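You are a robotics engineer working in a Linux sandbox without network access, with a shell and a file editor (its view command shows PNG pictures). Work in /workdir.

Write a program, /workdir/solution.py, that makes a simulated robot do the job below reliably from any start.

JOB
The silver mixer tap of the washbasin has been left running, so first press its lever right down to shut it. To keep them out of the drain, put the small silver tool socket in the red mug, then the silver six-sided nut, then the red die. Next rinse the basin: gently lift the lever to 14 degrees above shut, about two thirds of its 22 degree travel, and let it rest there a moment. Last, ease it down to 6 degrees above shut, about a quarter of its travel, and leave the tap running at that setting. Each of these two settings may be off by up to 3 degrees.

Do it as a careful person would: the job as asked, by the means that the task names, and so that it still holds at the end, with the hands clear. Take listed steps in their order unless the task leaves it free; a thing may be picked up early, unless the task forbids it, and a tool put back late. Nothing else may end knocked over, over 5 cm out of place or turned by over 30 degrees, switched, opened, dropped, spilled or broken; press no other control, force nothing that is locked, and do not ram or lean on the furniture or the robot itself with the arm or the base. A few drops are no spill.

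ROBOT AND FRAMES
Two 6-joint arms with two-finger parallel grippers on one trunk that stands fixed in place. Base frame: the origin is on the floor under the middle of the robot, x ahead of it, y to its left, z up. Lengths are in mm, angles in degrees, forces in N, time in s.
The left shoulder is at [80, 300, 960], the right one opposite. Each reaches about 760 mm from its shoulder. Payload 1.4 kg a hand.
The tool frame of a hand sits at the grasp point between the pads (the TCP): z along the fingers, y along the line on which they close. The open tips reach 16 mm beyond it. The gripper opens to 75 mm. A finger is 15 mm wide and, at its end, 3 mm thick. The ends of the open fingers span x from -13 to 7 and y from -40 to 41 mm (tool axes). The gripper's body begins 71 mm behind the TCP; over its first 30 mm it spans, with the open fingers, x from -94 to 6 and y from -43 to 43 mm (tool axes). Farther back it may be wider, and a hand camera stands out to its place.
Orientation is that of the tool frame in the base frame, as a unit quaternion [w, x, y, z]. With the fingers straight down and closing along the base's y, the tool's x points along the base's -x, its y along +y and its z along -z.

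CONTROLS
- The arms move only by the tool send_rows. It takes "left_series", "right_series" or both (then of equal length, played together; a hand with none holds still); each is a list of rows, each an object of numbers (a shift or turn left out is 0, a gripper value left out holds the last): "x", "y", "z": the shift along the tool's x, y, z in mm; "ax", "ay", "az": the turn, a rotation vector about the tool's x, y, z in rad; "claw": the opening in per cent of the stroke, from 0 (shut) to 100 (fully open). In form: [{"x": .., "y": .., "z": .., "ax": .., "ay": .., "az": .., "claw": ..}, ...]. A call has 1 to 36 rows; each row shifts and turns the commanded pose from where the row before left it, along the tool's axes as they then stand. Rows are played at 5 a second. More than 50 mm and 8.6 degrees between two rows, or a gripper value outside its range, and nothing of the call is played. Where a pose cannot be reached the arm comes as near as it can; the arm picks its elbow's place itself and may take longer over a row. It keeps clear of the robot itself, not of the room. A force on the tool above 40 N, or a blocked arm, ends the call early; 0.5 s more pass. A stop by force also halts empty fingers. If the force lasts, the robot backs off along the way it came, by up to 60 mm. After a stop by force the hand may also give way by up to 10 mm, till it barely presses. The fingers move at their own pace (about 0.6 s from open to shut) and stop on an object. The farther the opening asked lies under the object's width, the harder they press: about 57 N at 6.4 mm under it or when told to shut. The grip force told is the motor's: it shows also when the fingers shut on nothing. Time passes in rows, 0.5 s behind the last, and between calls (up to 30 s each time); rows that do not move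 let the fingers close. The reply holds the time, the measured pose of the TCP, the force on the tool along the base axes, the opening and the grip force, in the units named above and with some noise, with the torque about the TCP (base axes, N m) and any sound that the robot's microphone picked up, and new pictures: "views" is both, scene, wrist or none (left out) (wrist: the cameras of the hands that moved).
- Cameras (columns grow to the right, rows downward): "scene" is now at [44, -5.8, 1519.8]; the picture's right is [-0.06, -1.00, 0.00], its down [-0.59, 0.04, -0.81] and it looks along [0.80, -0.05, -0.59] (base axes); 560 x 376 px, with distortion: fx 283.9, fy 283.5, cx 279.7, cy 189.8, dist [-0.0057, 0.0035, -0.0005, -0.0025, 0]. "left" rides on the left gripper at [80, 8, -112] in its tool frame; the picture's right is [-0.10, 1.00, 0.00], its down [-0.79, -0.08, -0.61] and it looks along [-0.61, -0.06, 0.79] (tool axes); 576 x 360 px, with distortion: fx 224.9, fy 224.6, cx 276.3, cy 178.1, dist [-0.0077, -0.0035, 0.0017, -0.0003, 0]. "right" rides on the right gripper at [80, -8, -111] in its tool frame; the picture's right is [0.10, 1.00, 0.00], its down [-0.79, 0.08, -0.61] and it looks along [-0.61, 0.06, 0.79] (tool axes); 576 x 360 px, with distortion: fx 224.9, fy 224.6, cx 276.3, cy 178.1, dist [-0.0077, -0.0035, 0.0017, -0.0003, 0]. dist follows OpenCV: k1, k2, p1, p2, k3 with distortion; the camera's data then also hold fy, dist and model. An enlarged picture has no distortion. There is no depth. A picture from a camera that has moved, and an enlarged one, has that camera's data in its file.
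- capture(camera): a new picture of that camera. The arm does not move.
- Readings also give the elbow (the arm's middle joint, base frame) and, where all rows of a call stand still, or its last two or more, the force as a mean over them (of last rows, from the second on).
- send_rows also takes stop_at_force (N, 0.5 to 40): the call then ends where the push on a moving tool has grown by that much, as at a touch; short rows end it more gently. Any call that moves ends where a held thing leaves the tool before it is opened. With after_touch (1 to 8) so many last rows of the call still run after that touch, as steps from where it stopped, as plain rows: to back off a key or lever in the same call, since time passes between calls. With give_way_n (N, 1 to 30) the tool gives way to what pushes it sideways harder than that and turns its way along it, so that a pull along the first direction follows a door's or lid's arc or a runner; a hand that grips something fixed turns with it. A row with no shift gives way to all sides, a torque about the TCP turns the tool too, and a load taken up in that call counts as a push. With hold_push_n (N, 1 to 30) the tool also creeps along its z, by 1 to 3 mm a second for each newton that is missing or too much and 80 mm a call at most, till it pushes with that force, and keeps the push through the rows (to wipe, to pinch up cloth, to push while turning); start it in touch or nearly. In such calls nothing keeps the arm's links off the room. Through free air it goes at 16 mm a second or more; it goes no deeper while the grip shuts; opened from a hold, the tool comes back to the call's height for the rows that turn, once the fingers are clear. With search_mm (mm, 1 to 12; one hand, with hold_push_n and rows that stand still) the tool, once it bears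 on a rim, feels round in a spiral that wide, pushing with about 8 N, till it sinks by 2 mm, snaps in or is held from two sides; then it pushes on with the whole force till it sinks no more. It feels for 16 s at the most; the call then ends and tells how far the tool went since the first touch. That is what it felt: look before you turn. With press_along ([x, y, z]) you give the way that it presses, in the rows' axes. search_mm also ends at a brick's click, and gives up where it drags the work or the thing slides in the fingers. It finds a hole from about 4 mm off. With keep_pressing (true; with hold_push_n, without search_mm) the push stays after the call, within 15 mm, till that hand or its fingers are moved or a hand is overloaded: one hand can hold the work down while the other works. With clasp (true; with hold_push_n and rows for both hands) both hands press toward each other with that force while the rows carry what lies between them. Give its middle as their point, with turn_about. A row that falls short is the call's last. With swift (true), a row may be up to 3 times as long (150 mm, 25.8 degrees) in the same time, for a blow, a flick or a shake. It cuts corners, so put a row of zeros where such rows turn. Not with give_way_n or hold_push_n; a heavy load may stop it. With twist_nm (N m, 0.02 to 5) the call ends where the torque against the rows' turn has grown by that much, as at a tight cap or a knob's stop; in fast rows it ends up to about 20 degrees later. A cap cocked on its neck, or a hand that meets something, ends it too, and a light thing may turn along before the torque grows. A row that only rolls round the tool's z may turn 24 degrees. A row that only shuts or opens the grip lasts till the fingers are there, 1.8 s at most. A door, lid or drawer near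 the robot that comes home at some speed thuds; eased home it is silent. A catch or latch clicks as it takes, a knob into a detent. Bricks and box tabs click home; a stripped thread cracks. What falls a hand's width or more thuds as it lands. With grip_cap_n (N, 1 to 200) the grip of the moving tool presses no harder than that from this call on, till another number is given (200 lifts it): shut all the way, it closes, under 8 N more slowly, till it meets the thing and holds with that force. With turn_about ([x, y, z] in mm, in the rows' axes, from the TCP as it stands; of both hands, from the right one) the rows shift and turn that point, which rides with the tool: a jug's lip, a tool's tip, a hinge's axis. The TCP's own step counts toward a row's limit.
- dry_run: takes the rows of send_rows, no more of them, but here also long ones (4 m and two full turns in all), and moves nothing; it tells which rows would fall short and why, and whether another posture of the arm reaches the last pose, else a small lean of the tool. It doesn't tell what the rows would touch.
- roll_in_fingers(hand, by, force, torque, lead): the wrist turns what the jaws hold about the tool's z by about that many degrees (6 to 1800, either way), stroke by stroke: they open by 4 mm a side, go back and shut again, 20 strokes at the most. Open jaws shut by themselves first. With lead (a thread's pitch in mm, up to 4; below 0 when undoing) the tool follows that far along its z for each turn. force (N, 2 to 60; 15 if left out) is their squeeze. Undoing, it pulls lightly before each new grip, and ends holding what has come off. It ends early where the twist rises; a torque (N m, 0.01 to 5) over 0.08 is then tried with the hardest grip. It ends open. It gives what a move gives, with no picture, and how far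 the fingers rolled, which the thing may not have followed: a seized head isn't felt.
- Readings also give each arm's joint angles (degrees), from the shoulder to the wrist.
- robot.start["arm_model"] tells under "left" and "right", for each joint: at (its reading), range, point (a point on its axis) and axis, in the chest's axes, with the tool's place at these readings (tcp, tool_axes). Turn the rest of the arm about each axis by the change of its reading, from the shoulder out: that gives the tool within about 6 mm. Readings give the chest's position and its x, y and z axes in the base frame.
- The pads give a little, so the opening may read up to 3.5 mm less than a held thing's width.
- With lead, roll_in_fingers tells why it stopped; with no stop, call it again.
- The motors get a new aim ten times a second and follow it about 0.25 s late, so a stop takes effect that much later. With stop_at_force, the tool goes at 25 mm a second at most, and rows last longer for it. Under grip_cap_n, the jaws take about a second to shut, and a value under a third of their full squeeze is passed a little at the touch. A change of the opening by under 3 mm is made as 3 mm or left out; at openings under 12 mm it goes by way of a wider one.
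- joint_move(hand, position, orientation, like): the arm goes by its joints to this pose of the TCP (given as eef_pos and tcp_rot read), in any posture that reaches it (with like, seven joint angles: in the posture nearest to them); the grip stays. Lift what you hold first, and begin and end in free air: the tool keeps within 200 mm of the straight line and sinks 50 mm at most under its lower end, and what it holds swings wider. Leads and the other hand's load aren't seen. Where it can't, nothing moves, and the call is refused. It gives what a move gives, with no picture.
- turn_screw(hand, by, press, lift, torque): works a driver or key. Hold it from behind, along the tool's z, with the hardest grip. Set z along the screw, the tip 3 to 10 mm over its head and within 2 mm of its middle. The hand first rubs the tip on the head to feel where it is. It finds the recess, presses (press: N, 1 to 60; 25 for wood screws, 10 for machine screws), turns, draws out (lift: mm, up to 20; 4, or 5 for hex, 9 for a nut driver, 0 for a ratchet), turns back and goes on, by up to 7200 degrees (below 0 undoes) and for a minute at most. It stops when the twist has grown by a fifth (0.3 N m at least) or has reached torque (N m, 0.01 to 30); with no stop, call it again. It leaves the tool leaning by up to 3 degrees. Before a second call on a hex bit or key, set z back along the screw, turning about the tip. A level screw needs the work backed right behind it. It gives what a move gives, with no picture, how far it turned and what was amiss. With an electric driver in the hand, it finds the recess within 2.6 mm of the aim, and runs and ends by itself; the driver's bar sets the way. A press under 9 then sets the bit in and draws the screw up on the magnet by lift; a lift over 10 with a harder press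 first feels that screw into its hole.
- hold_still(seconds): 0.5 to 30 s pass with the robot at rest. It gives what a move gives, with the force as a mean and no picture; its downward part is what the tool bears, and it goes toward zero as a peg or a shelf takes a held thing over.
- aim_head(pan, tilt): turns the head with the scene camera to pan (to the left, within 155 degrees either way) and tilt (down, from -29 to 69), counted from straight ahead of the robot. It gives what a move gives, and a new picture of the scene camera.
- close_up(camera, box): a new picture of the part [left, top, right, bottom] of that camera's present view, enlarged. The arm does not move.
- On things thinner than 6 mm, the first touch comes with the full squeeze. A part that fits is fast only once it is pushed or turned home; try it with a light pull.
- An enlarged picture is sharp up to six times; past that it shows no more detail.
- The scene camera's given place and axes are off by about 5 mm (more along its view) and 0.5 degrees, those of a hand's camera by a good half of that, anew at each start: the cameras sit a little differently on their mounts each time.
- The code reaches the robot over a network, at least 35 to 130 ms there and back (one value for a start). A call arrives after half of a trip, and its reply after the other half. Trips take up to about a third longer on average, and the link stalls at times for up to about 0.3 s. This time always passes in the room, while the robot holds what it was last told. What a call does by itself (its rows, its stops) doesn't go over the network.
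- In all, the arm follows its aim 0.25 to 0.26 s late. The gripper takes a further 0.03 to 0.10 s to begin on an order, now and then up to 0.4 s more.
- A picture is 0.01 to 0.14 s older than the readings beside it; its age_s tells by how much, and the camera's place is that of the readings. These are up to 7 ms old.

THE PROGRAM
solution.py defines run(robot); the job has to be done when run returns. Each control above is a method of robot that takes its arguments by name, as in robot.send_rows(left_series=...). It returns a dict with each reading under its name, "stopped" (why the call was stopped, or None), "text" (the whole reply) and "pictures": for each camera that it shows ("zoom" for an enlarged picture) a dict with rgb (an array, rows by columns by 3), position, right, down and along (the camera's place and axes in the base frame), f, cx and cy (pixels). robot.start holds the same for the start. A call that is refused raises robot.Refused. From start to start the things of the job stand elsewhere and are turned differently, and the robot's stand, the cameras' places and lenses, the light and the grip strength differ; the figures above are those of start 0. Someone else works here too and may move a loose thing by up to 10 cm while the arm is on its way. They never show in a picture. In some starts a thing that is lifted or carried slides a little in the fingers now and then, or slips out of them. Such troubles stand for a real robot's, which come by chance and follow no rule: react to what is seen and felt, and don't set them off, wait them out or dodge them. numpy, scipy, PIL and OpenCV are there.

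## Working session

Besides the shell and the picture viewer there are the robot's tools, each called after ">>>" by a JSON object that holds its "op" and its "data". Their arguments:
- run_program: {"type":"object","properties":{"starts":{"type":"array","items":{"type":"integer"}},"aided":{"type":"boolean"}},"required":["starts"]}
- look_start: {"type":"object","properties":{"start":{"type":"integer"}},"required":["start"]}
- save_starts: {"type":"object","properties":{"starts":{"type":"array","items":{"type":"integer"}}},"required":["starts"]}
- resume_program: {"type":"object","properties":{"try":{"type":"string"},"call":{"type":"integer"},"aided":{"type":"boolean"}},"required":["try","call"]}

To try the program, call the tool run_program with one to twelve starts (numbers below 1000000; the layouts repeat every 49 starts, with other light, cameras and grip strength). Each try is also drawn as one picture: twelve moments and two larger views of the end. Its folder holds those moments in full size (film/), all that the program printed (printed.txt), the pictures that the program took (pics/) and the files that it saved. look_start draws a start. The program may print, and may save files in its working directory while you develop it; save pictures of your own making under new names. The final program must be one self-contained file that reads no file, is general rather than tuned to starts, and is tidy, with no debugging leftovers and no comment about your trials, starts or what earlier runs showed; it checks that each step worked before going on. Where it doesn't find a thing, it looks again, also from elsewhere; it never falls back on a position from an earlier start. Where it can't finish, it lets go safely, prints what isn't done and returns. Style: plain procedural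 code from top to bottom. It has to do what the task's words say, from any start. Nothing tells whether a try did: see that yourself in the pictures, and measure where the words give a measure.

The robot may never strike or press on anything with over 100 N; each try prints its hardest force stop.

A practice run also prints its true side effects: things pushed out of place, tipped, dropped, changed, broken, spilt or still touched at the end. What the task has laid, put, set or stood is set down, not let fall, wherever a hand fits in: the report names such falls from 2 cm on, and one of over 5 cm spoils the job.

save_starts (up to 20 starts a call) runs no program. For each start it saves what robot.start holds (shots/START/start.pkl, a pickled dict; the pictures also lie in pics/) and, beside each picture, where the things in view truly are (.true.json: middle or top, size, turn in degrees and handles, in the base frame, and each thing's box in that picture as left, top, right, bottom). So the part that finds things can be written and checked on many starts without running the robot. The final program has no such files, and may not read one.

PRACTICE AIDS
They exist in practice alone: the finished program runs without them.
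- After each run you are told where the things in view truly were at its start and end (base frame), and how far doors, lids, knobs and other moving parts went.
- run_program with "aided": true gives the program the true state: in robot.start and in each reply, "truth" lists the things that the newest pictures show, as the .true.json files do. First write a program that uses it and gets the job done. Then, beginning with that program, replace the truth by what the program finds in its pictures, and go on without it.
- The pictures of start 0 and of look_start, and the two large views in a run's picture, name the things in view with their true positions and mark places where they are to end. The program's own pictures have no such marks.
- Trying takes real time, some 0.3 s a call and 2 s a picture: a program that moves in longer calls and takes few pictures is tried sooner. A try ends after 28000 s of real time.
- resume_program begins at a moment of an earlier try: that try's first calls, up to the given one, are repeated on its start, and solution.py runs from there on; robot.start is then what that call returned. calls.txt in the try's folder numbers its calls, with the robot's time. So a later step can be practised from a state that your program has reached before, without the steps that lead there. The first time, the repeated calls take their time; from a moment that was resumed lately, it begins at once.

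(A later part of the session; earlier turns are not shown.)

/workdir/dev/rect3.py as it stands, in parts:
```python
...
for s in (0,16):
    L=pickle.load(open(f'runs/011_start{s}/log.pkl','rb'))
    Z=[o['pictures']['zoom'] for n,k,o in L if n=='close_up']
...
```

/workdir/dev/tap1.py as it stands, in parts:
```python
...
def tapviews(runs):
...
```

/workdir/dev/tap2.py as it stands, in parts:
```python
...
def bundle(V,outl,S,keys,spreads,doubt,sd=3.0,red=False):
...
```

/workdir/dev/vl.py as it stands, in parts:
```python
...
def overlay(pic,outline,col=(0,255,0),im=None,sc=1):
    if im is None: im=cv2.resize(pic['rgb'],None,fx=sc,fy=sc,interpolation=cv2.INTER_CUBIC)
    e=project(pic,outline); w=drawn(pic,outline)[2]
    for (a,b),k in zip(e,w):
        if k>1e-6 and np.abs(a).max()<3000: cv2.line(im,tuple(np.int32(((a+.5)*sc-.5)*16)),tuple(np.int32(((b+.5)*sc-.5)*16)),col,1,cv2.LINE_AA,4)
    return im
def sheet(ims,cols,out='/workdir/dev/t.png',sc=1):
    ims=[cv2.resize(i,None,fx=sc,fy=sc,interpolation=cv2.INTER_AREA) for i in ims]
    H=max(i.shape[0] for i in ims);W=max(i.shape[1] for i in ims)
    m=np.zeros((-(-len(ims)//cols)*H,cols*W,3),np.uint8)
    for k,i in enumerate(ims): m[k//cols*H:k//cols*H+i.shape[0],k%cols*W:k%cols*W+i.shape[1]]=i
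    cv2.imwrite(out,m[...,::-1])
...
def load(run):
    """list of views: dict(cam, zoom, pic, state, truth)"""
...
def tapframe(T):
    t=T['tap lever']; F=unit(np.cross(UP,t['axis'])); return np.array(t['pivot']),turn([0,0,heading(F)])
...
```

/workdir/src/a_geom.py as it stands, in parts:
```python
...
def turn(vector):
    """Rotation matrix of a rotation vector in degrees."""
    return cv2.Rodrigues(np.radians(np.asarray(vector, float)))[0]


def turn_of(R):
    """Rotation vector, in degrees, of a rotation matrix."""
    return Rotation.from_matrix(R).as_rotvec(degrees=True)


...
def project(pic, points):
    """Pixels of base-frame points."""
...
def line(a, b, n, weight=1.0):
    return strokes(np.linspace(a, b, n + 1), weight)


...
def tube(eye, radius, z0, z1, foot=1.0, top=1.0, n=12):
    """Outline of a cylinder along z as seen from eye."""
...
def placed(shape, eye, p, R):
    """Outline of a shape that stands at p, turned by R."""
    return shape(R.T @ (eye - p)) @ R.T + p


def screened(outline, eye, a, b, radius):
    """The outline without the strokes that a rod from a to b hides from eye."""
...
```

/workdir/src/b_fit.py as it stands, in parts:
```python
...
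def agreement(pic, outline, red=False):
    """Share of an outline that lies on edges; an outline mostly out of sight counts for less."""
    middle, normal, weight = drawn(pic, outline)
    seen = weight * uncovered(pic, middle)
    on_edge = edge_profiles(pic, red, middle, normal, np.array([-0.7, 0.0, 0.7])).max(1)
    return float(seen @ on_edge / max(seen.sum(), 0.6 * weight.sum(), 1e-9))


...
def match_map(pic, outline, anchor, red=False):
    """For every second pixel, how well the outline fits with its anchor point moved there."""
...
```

```bash
cd /workdir/dev && cat > tap3.py <<'E'
from tap1 import tapviews
from tap2 import bundle
from vl import *
S0=dict(rb=22,zb=-8,rb2=21.5,zb2=-5.5,rc=22,zc0=-3.8,rc1=21,w0=10.5,w1=8,b0=18.5,b1=33,t0=26,t1=37.5,l1=86,rs=13.4,sz=-40.5,sa=7,sl=118,rf=28,k=1.3)
def blade(eye,S):
    out=[]
    for s in (-1,1):
        near=float(s*eye[1]>S['w1'])
        out.append(line([22,s*S['w0'],S['b0']],[S['l1']-3,s*S['w1'],S['b1']],10,max(near,float((eye-[S['l1'],0,S['b1']])@[-.22,0,1]<0))))
        out.append(line([12,s*(S['w0']-1),S['t0']-2],[S['l1']-4,s*(S['w1']-1),S['t1']],10,max(near,float((eye-[S['l1'],0,S['t1']])@[-.17,0,1]>0))))
        out.append(line([S['l1'],s*(S['w1']-S['k']),S['b1']+.5],[S['l1']-.7,s*(S['w1']-S['k']),S['t1']-.5],2))
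    w=S['w1']-S['k']
    out.append(line([S['l1'],-w,S['b1']+.5],[S['l1'],w,S['b1']+.5],5))
    out.append(line([S['l1']-1,-w,S['t1']],[S['l1']-1,w,S['t1']],5,.6))
    return np.concatenate(out)
def cone(eye,r0,r1,z0,z1,n):
    a=tube(eye,r0,z0,z1,1,0,n); k=1+(a[...,2:]-z0)/(z1-z0)*(r1/r0-1); return a*np.concatenate([k,k,k*0+1],-1)
def tap(eye,angle,S):
    Z=np.zeros(3)
    foot=np.array([0,0,S['sz']]); Rs=turn([0,90+S['sa'],0]); end=foot+Rs[:,2]*S['sl']
    body=np.concatenate([tube(eye,S['rb'],-126,-8,0,0,16),tube(eye,S['rf'],-135,-131,1,0,8),tube(eye,S['rb2'],S['zb2']-.1,S['zb2'],1,0,8)])
    spout=placed(lambda e:tube(e,S['rs'],22,S['sl'],0,1,12),eye,foot,Rs)
    lever=lambda e:np.concatenate([cone(e,S['rc'],S['rc1'],S['zc0'],14,8),blade(e,S)])
    return np.concatenate([screened(body,eye,foot,end,S['rs']+1),screened(spout,eye,np.array([0,0,-135.]),Z,S['rb']),placed(lever,eye,Z,turn([0,-angle,0]))])
def outl(v,x,S):
    p,R=tapframe(v['T']); return placed(lambda e:tap(e,v['T']['tap lever']['now'],S),v['pic']['position'],p+x[:3],turn(x[3:])@R)
def initial(v,S,x0=None):
    pic=v['pic']; p,R=tapframe(v['T']); ang=v['T']['tap lever']['now']; cands=[]; p0,R0=p,R
    if x0 is not None: p=p+x0[:3]; R=turn(x0[3:])@R
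    eye=pic['position']; sc=v['cam']=='scene'
    for k in ([1] if sc else [.94,.97,1,1.03,1.06]):
      for r in ([0] if sc else [-3,-1.5,0,1.5,3]):
        p1=eye+(p-eye)*k; R1=turn(pic['along']*r)@R
        m=match_map(pic,placed(lambda e:tap(e,ang,S),eye,p1,R1),p1)
        if x0 is not None:
            u,w=project(pic,p1)/2; yy,xx=np.indices(m.shape); m=m*np.exp(-((xx-u)**2+(yy-w)**2)/2/(8*pic['f']/2/200)**2)
        i,j=np.unravel_index(m.argmax(),m.shape)
        cands.append((m[i,j],np.r_[eye+ray(pic,2*j,2*i)*((p1-eye)@pic['along'])-p0,turn_of(R1@R0.T)]))
    return [c[1] for c in sorted(cands,key=lambda c:-c[0])[:3]]
doubt=lambda v:[6,6,6,.5,.5,.5] if v['cam']=='scene' else [12,12,12,2.5,2.5,2.5]
if __name__=='__main__':
    V=tapviews(['005_start0','011_start10','011_start2','011_start16','011_start5','011_start0','011_start3','011_start11','011_start12','008_start0','008_start10'])
    V=[v for v in V if v['cam']!='scene' or (v['run'][:3]=='011' and v['run']!='011_start16')]
    S=dict(S0)
    for rep in range(3):
        prev=None
        for v in V:
            x0=prev['x'] if prev and prev['run']==v['run'] and v['run'][:3]=='008' else None
            v['x'],v['s']=max((fit([v['pic']],lambda x,pic:outl(v,x,S),x,np.zeros(6),doubt(v),spreads=(3,2,2,1.5,1.5)) for x in initial(v,S,x0)),key=lambda c:c[1]); 
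            if x0 is None: prev=v
        bundle([v for v in V if v['s']>.27],outl,S,list(S),(2,2,2,1.5,1.5,1,1),doubt)
    pickle.dump((S,[(v['run'],v['i'],v['x']) for v in V]),open('tapS3.pkl','wb'))
    for v in V: print(v['run'],v['i'],v['cam'],v['x'],round(agreement(v['pic'],outl(v,v['x'],S)),2))
    sheet([overlay(v['pic'],outl(v,v['x'],S)) for v in V[1:7]+V[-16::3]],3)
E
time python tap3.py | tail -50
```

```text
1.5 0.478 {'rb': 22.1, 'zb': -8.0, 'rb2': 21.4, 'zb2': -6.6, 'rc': 22.5, 'zc0': -4.3, 'rc1': 21.8, 'w0': 9.6, 'w1': 9.4, 'b0': 19.2, 'b1': 30.7, 't0': 29.0, 't1': 36.1, 'l1': 84.1, 'rs': 13.2, 'sz': -43.3, 'sa': 8.0, 'sl': 112.9, 'rf': 28.2, 'k': 0.5}
1.5 0.48 {'rb': 22.1, 'zb': -8.0, 'rb2': 21.4, 'zb2': -6.6, 'rc': 22.5, 'zc0': -4.3, 'rc1': 21.8, 'w0': 9.6, 'w1': 9.4, 'b0': 19.2, 'b1': 30.8, 't0': 29.1, 't1': 36.1, 'l1': 83.9, 'rs': 13.2, 'sz': -43.5, 'sa': 7.9, 'sl': 112.9, 'rf': 28.2, 'k': 0.5}
1 0.483 {'rb': 22.1, 'zb': -8.0, 'rb2': 21.3, 'zb2': -6.5, 'rc': 22.5, 'zc0': -4.2, 'rc1': 21.8, 'w0': 9.5, 'w1': 9.4, 'b0': 19.3, 'b1': 30.8, 't0': 29.2, 't1': 36.2, 'l1': 83.8, 'rs': 13.2, 'sz': -43.6, 'sa': 7.9, 'sl': 112.7, 'rf': 28.1, 'k': 0.5}
1 0.484 {'rb': 22.1, 'zb': -8.0, 'rb2': 21.3, 'zb2': -6.5, 'rc': 22.5, 'zc0': -4.2, 'rc1': 21.9, 'w0': 9.5, 'w1': 9.4, 'b0': 19.4, 'b1': 30.9, 't0': 29.2, 't1': 36.2, 'l1': 83.6, 'rs': 13.2, 'sz': -43.7, 'sa': 7.9, 'sl': 112.6, 'rf': 28.1, 'k': 0.5}
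005_start0 23 right [-10.    9.    1.5   0.7   0.2   2.2] 0.46
005_start0 27 right [-7.3  1.7  3.5 -0.1  0.5  2.5] 0.38
005_start0 31 right [-10.4  -1.1   2.7   0.7  -1.2   0.4] 0.48
005_start0 36 right [-1.8  5.2  1.6  0.4 -0.2  0.8] 0.62
011_start10 9 scene [-1.8 -8.6  4.1 -0.1  0.1  0.3] 0.54
011_start10 39 right [ 4.4 -4.  -8.5 -1.7  0.3 -0.6] 0.49
011_start10 41 right [-0.6 -0.7 -6.8 -2.2 -0.6 -0.1] 0.53
011_start2 9 scene [-3.7  3.3 -7.1  0.2  0.  -0.2] 0.56
011_start2 39 right [-2.   0.5  1.4 -1.4  0.7  1.8] 0.56
011_start2 41 right [-5.3  2.   2.6 -2.2  0.2  1.2] 0.51
011_start16 39 right [ -0.7 -13.4  24.5   3.5  -2.8   0.7] 0.53
011_start16 41 right [-7.  -6.5 24.1  0.5 -3.9  1.4] 0.53
011_start5 9 scene [-6.2 -9.  -7.  -0.1  0.2  0.1] 0.56
011_start5 39 right [  9.2  -0.5 -13.7  -0.7   1.6   0.7] 0.52
011_start5 41 right [  5.1  -2.8 -10.3  -0.8   0.5  -0.1] 0.54
011_start0 9 scene [ 0.9 -1.8  2.8  0.  -0.1  0.1] 0.56
011_start0 39 right [-10.1   9.2   2.5   0.5  -1.4   0.2] 0.39
011_start0 41 right [-5.1  1.9  0.9  0.5 -2.5  0.9] 0.41
011_start3 9 scene [-2.1 -2.  -0.5 -0.1  0.1  0. ] 0.38
011_start3 39 right [10.  -3.3 -7.6  2.7 -0.4  1.1] 0.45
011_start3 41 right [ 6.   1.1 -4.4  2.6 -0.6  0.3] 0.47
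011_start11 9 scene [-4.5  6.  -5.7  0.4  0.  -0.3] 0.53
011_start11 39 right [-5.8  3.8 -0.9 -2.  -0.4  1.6] 0.45
011_start11 41 right [-8.9  1.9 -0.  -2.7 -1.   2.1] 0.5
011_start12 9 scene [-8.5 -0.5 -6.  -0.1 -0.   0.3] 0.55
011_start12 39 right [-10.6   3.4  10.2   1.2  -1.2   1.3] 0.56
011_start12 41 right [-11.7  -0.7   9.1   1.   -1.6   1.7] 0.51
008_start0 6 right [-1.1 -3.1 -0.1  0.4 -2.4  1.4] 0.53
008_start0 10 right [-4.2 -6.9  1.1  0.7 -1.6  1.6] 0.48
008_start0 15 right [-6.5 -6.5  1.2  0.5 -1.5  2.7] 0.5
008_start0 20 right [ 10.8 -12.9  -2.6   0.5  -1.5   0.8] 0.37
008_start0 25 right [  9.5 -12.9  -3.5   0.2  -1.6  -0.3] 0.37
008_start0 28 right [-5.4 -7.3  1.7  0.9 -1.5  1.7] 0.37
008_start0 33 right [ 2.6 -6.4 -0.5 -0.9 -0.3  0.5] 0.44
008_start0 38 right [-5.3 -6.2  1.4  1.3  0.4  0.5] 0.4
008_start0 43 right [-1.8 -7.1  2.4  1.2 -1.3 -0. ] 0.39
008_start0 47 right [-5.2 -6.2  2.   0.3 -1.9  2.3] 0.51
008_start10 6 right [-1.  -4.4 -5.3 -1.9 -0.6 -1. ] 0.61
008_start10 10 right [-2.2 -2.2 -5.5 -1.2  0.8 -0.2] 0.56
008_start10 15 right [-0.7 -2.3 -6.3 -1.5  0.1 -0.8] 0.58
008_start10 20 right [11.  -8.6 -9.4 -3.   0.4 -0.7] 0.36
008_start10 25 right [14.7 -9.7 -7.7 -2.7  0.4 -1.1] 0.37
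008_start10 30 right [ 3.5 -3.3 -8.4 -1.3  0.5  1. ] 0.43
008_start10 35 right [ 6.9 -4.7 -8.8 -1.5 -0.7  1.3] 0.4
008_start10 40 right [-0.6 -3.6 -3.4 -1.3  0.   0.1] 0.46
008_start10 43 right [ 1.5 -3.  -6.8 -1.3  0.1 -0.8] 0.53
real	1m4.326s
user	1m3.847s
sys	0m0.327s
```

View /workdir/dev/t.png

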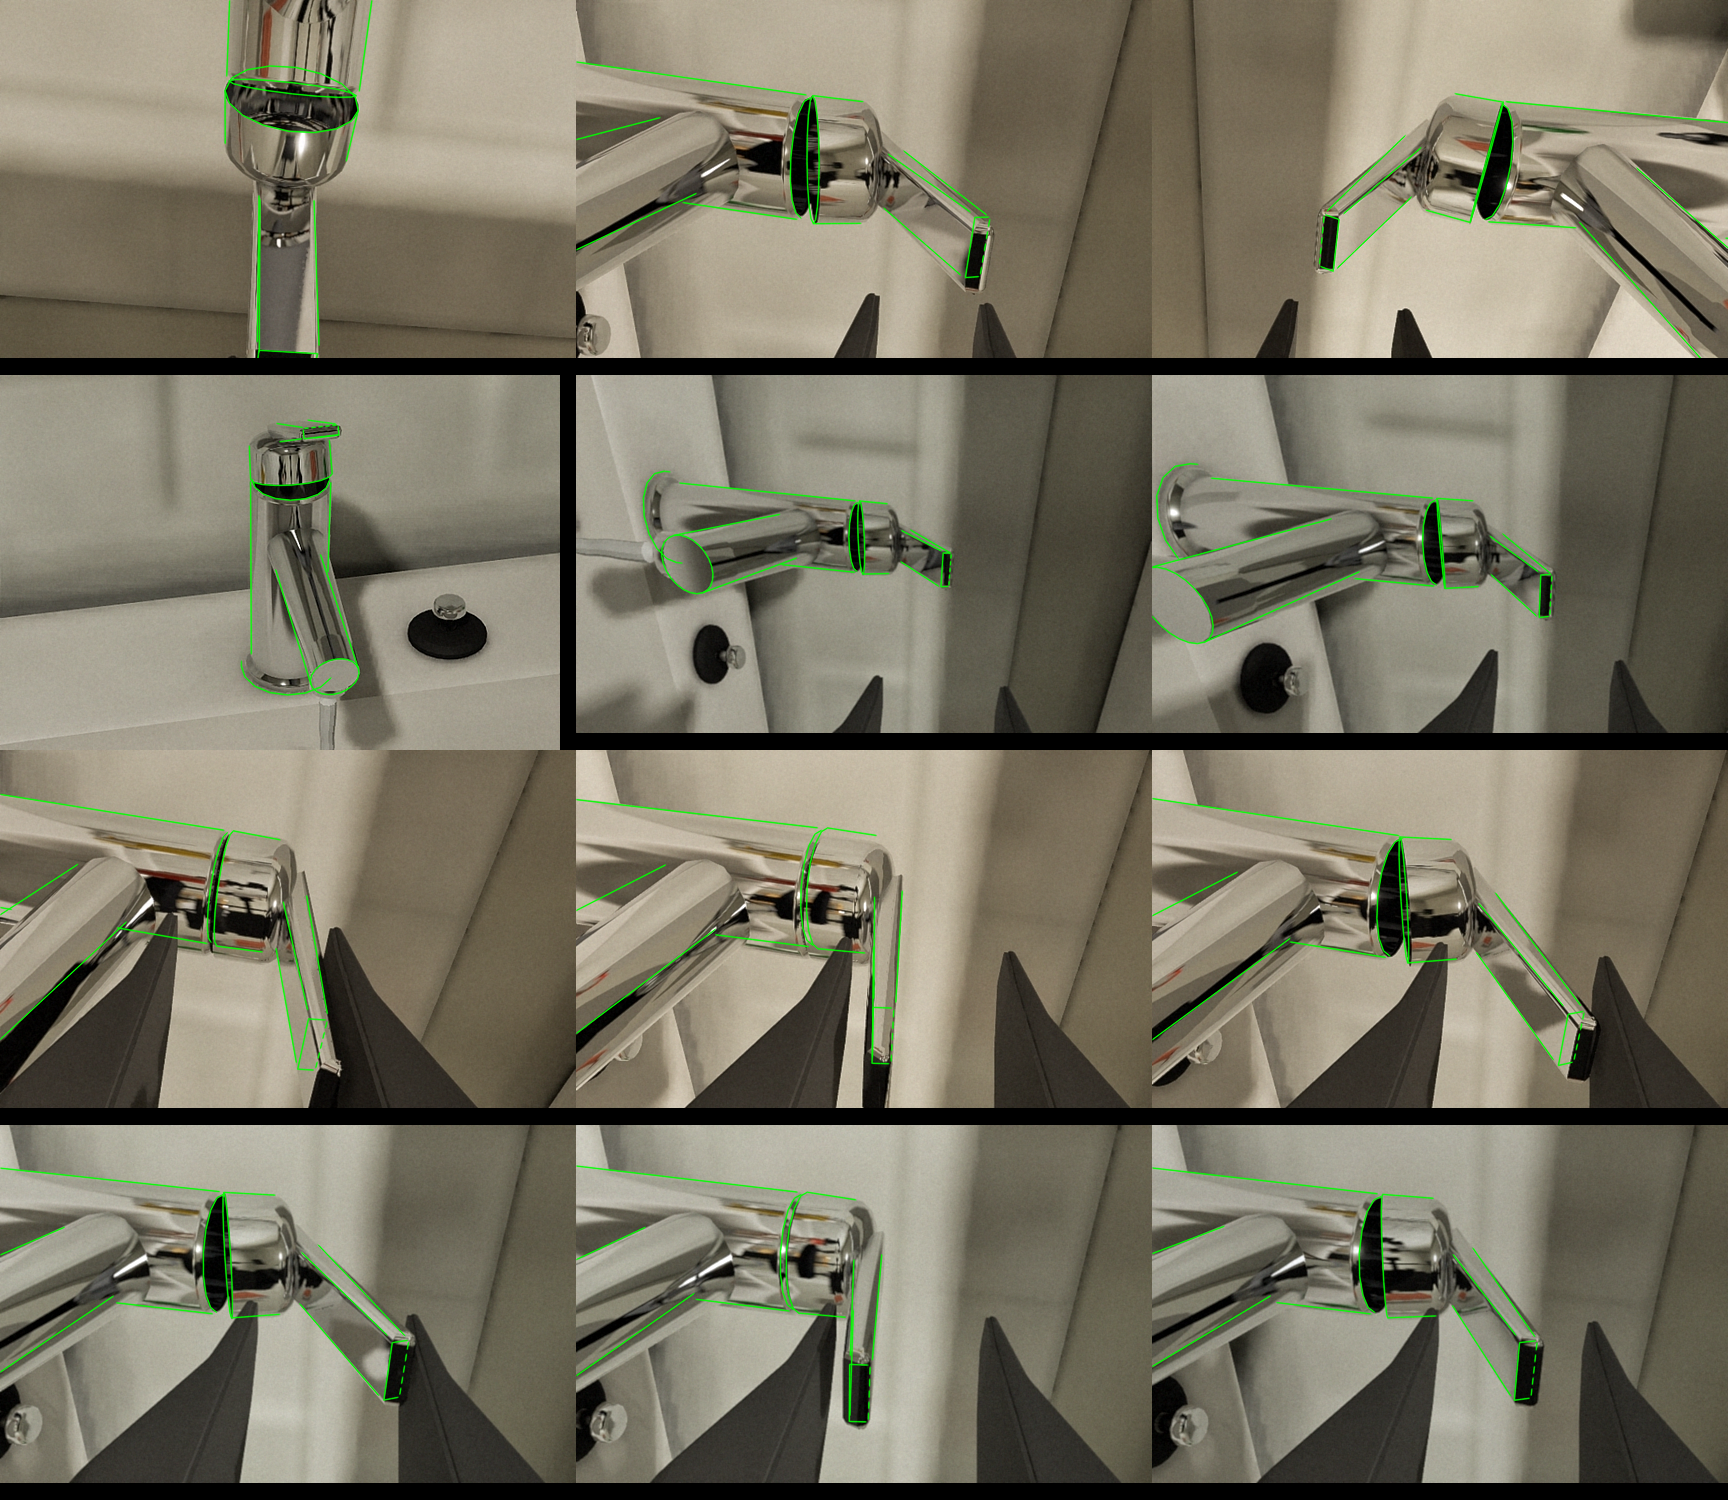

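```bash
cd /workdir/dev && cat > v4.py <<'E'
from vl import *
ims=[]
for r in ('011_start0','011_start2','011_start10','011_start5'):
    V=[v for v in load(r) if v['zoom'] and v['cam']!='scene']
    ims+=[V[i]['pic']['rgb'] for i in (1,3,5)]
sheet(ims,3)
print(V[0]['st']['arm_model']['left']['range'])
E
python v4.py
```

```text
[[-148.0, 173.0], [-88.0, 118.0], [0.0, 0.0], [2.0, 175.0], [-88.0, 88.0], [2.0, 178.0], [-118.0, 118.0]]
```

View /workdir/dev/t.png

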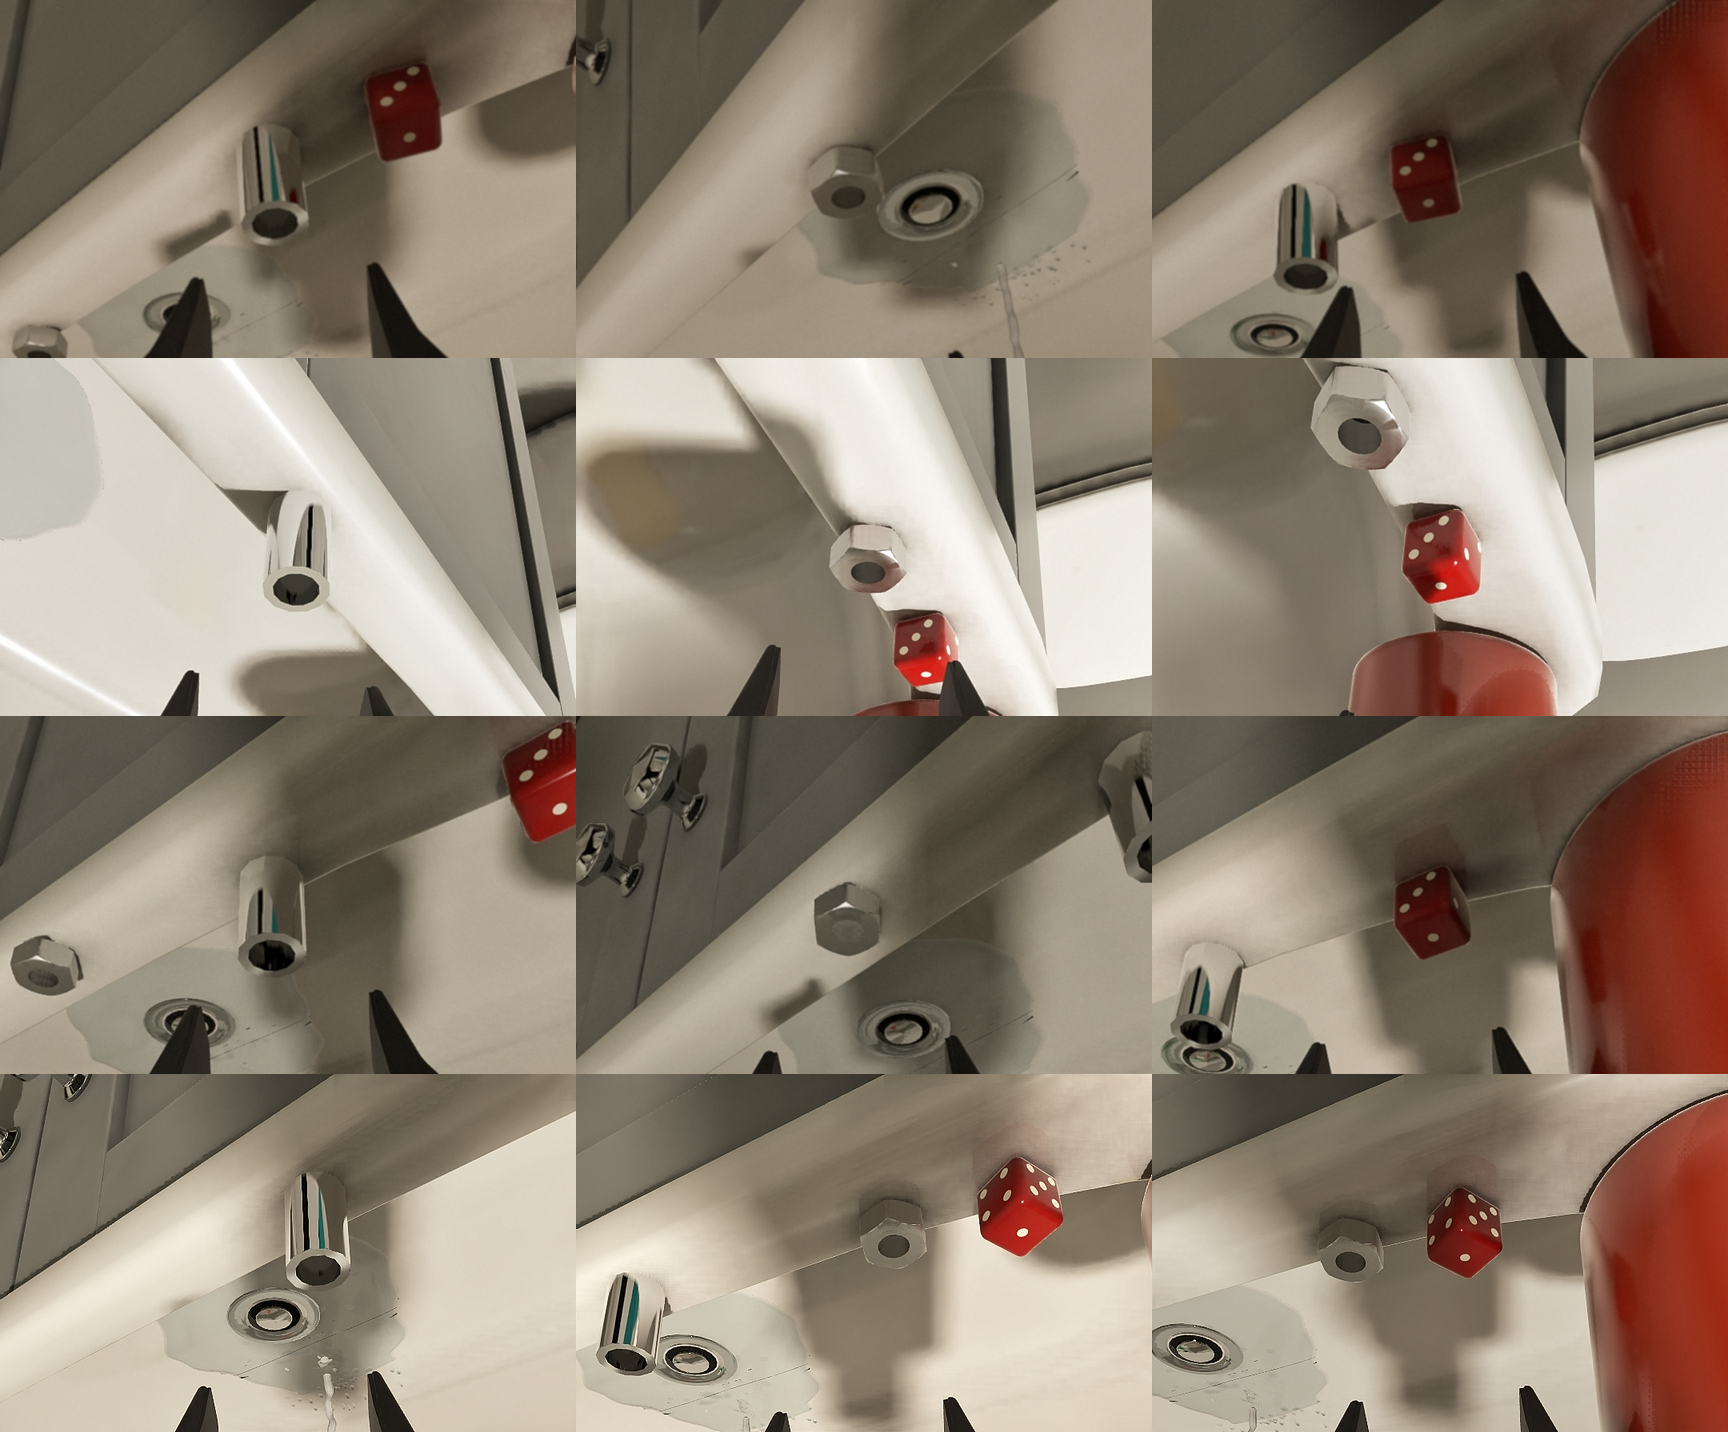

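```bash
cd /workdir/dev && cat > v5.py <<'E'
from vl import *
ims=[];acc=[]
for s in (0,2,3,5,10,11,12,16):
    V=load(f'011_start{s}'); v=[v for v in V if v['cam']=='scene' and not v['zoom']][2]
    p,R=tapframe(v['T']); a,F=np.meshgrid(np.arange(-480,480),np.arange(-160,480)); 
    P=p+np.stack([F,a,F*0-135],-1)@R.T; uv=project(v['pic'],P).astype(np.float32)
    if s in (0,2,10,16): ims+= [cv2.resize(v['pic']['rgb'],(953,640),interpolation=cv2.INTER_CUBIC)]
    acc.append(cv2.remap(v['pic']['rgb'],uv[...,0],uv[...,1],cv2.INTER_CUBIC))
print(R)
m=np.uint8(np.median(acc,0))
for u in range(0,960,80): cv2.putText(m,str(u-480),(u,12),0,.4,(255,0,0)); cv2.line(m,(u,0),(u,25),(255,0,0))
for u in range(0,640,40): cv2.putText(m,str(u-160),(0,u),0,.4,(255,0,0)); cv2.line(m,(0,u),(40,u),(255,0,0))
sheet(ims+[m,acc[1]],2,sc=.9)
E
python v5.py
```

```text
[[-0.8 -0.6  0. ]
 [ 0.6 -0.8  0. ]
 [ 0.   0.   1. ]]
```

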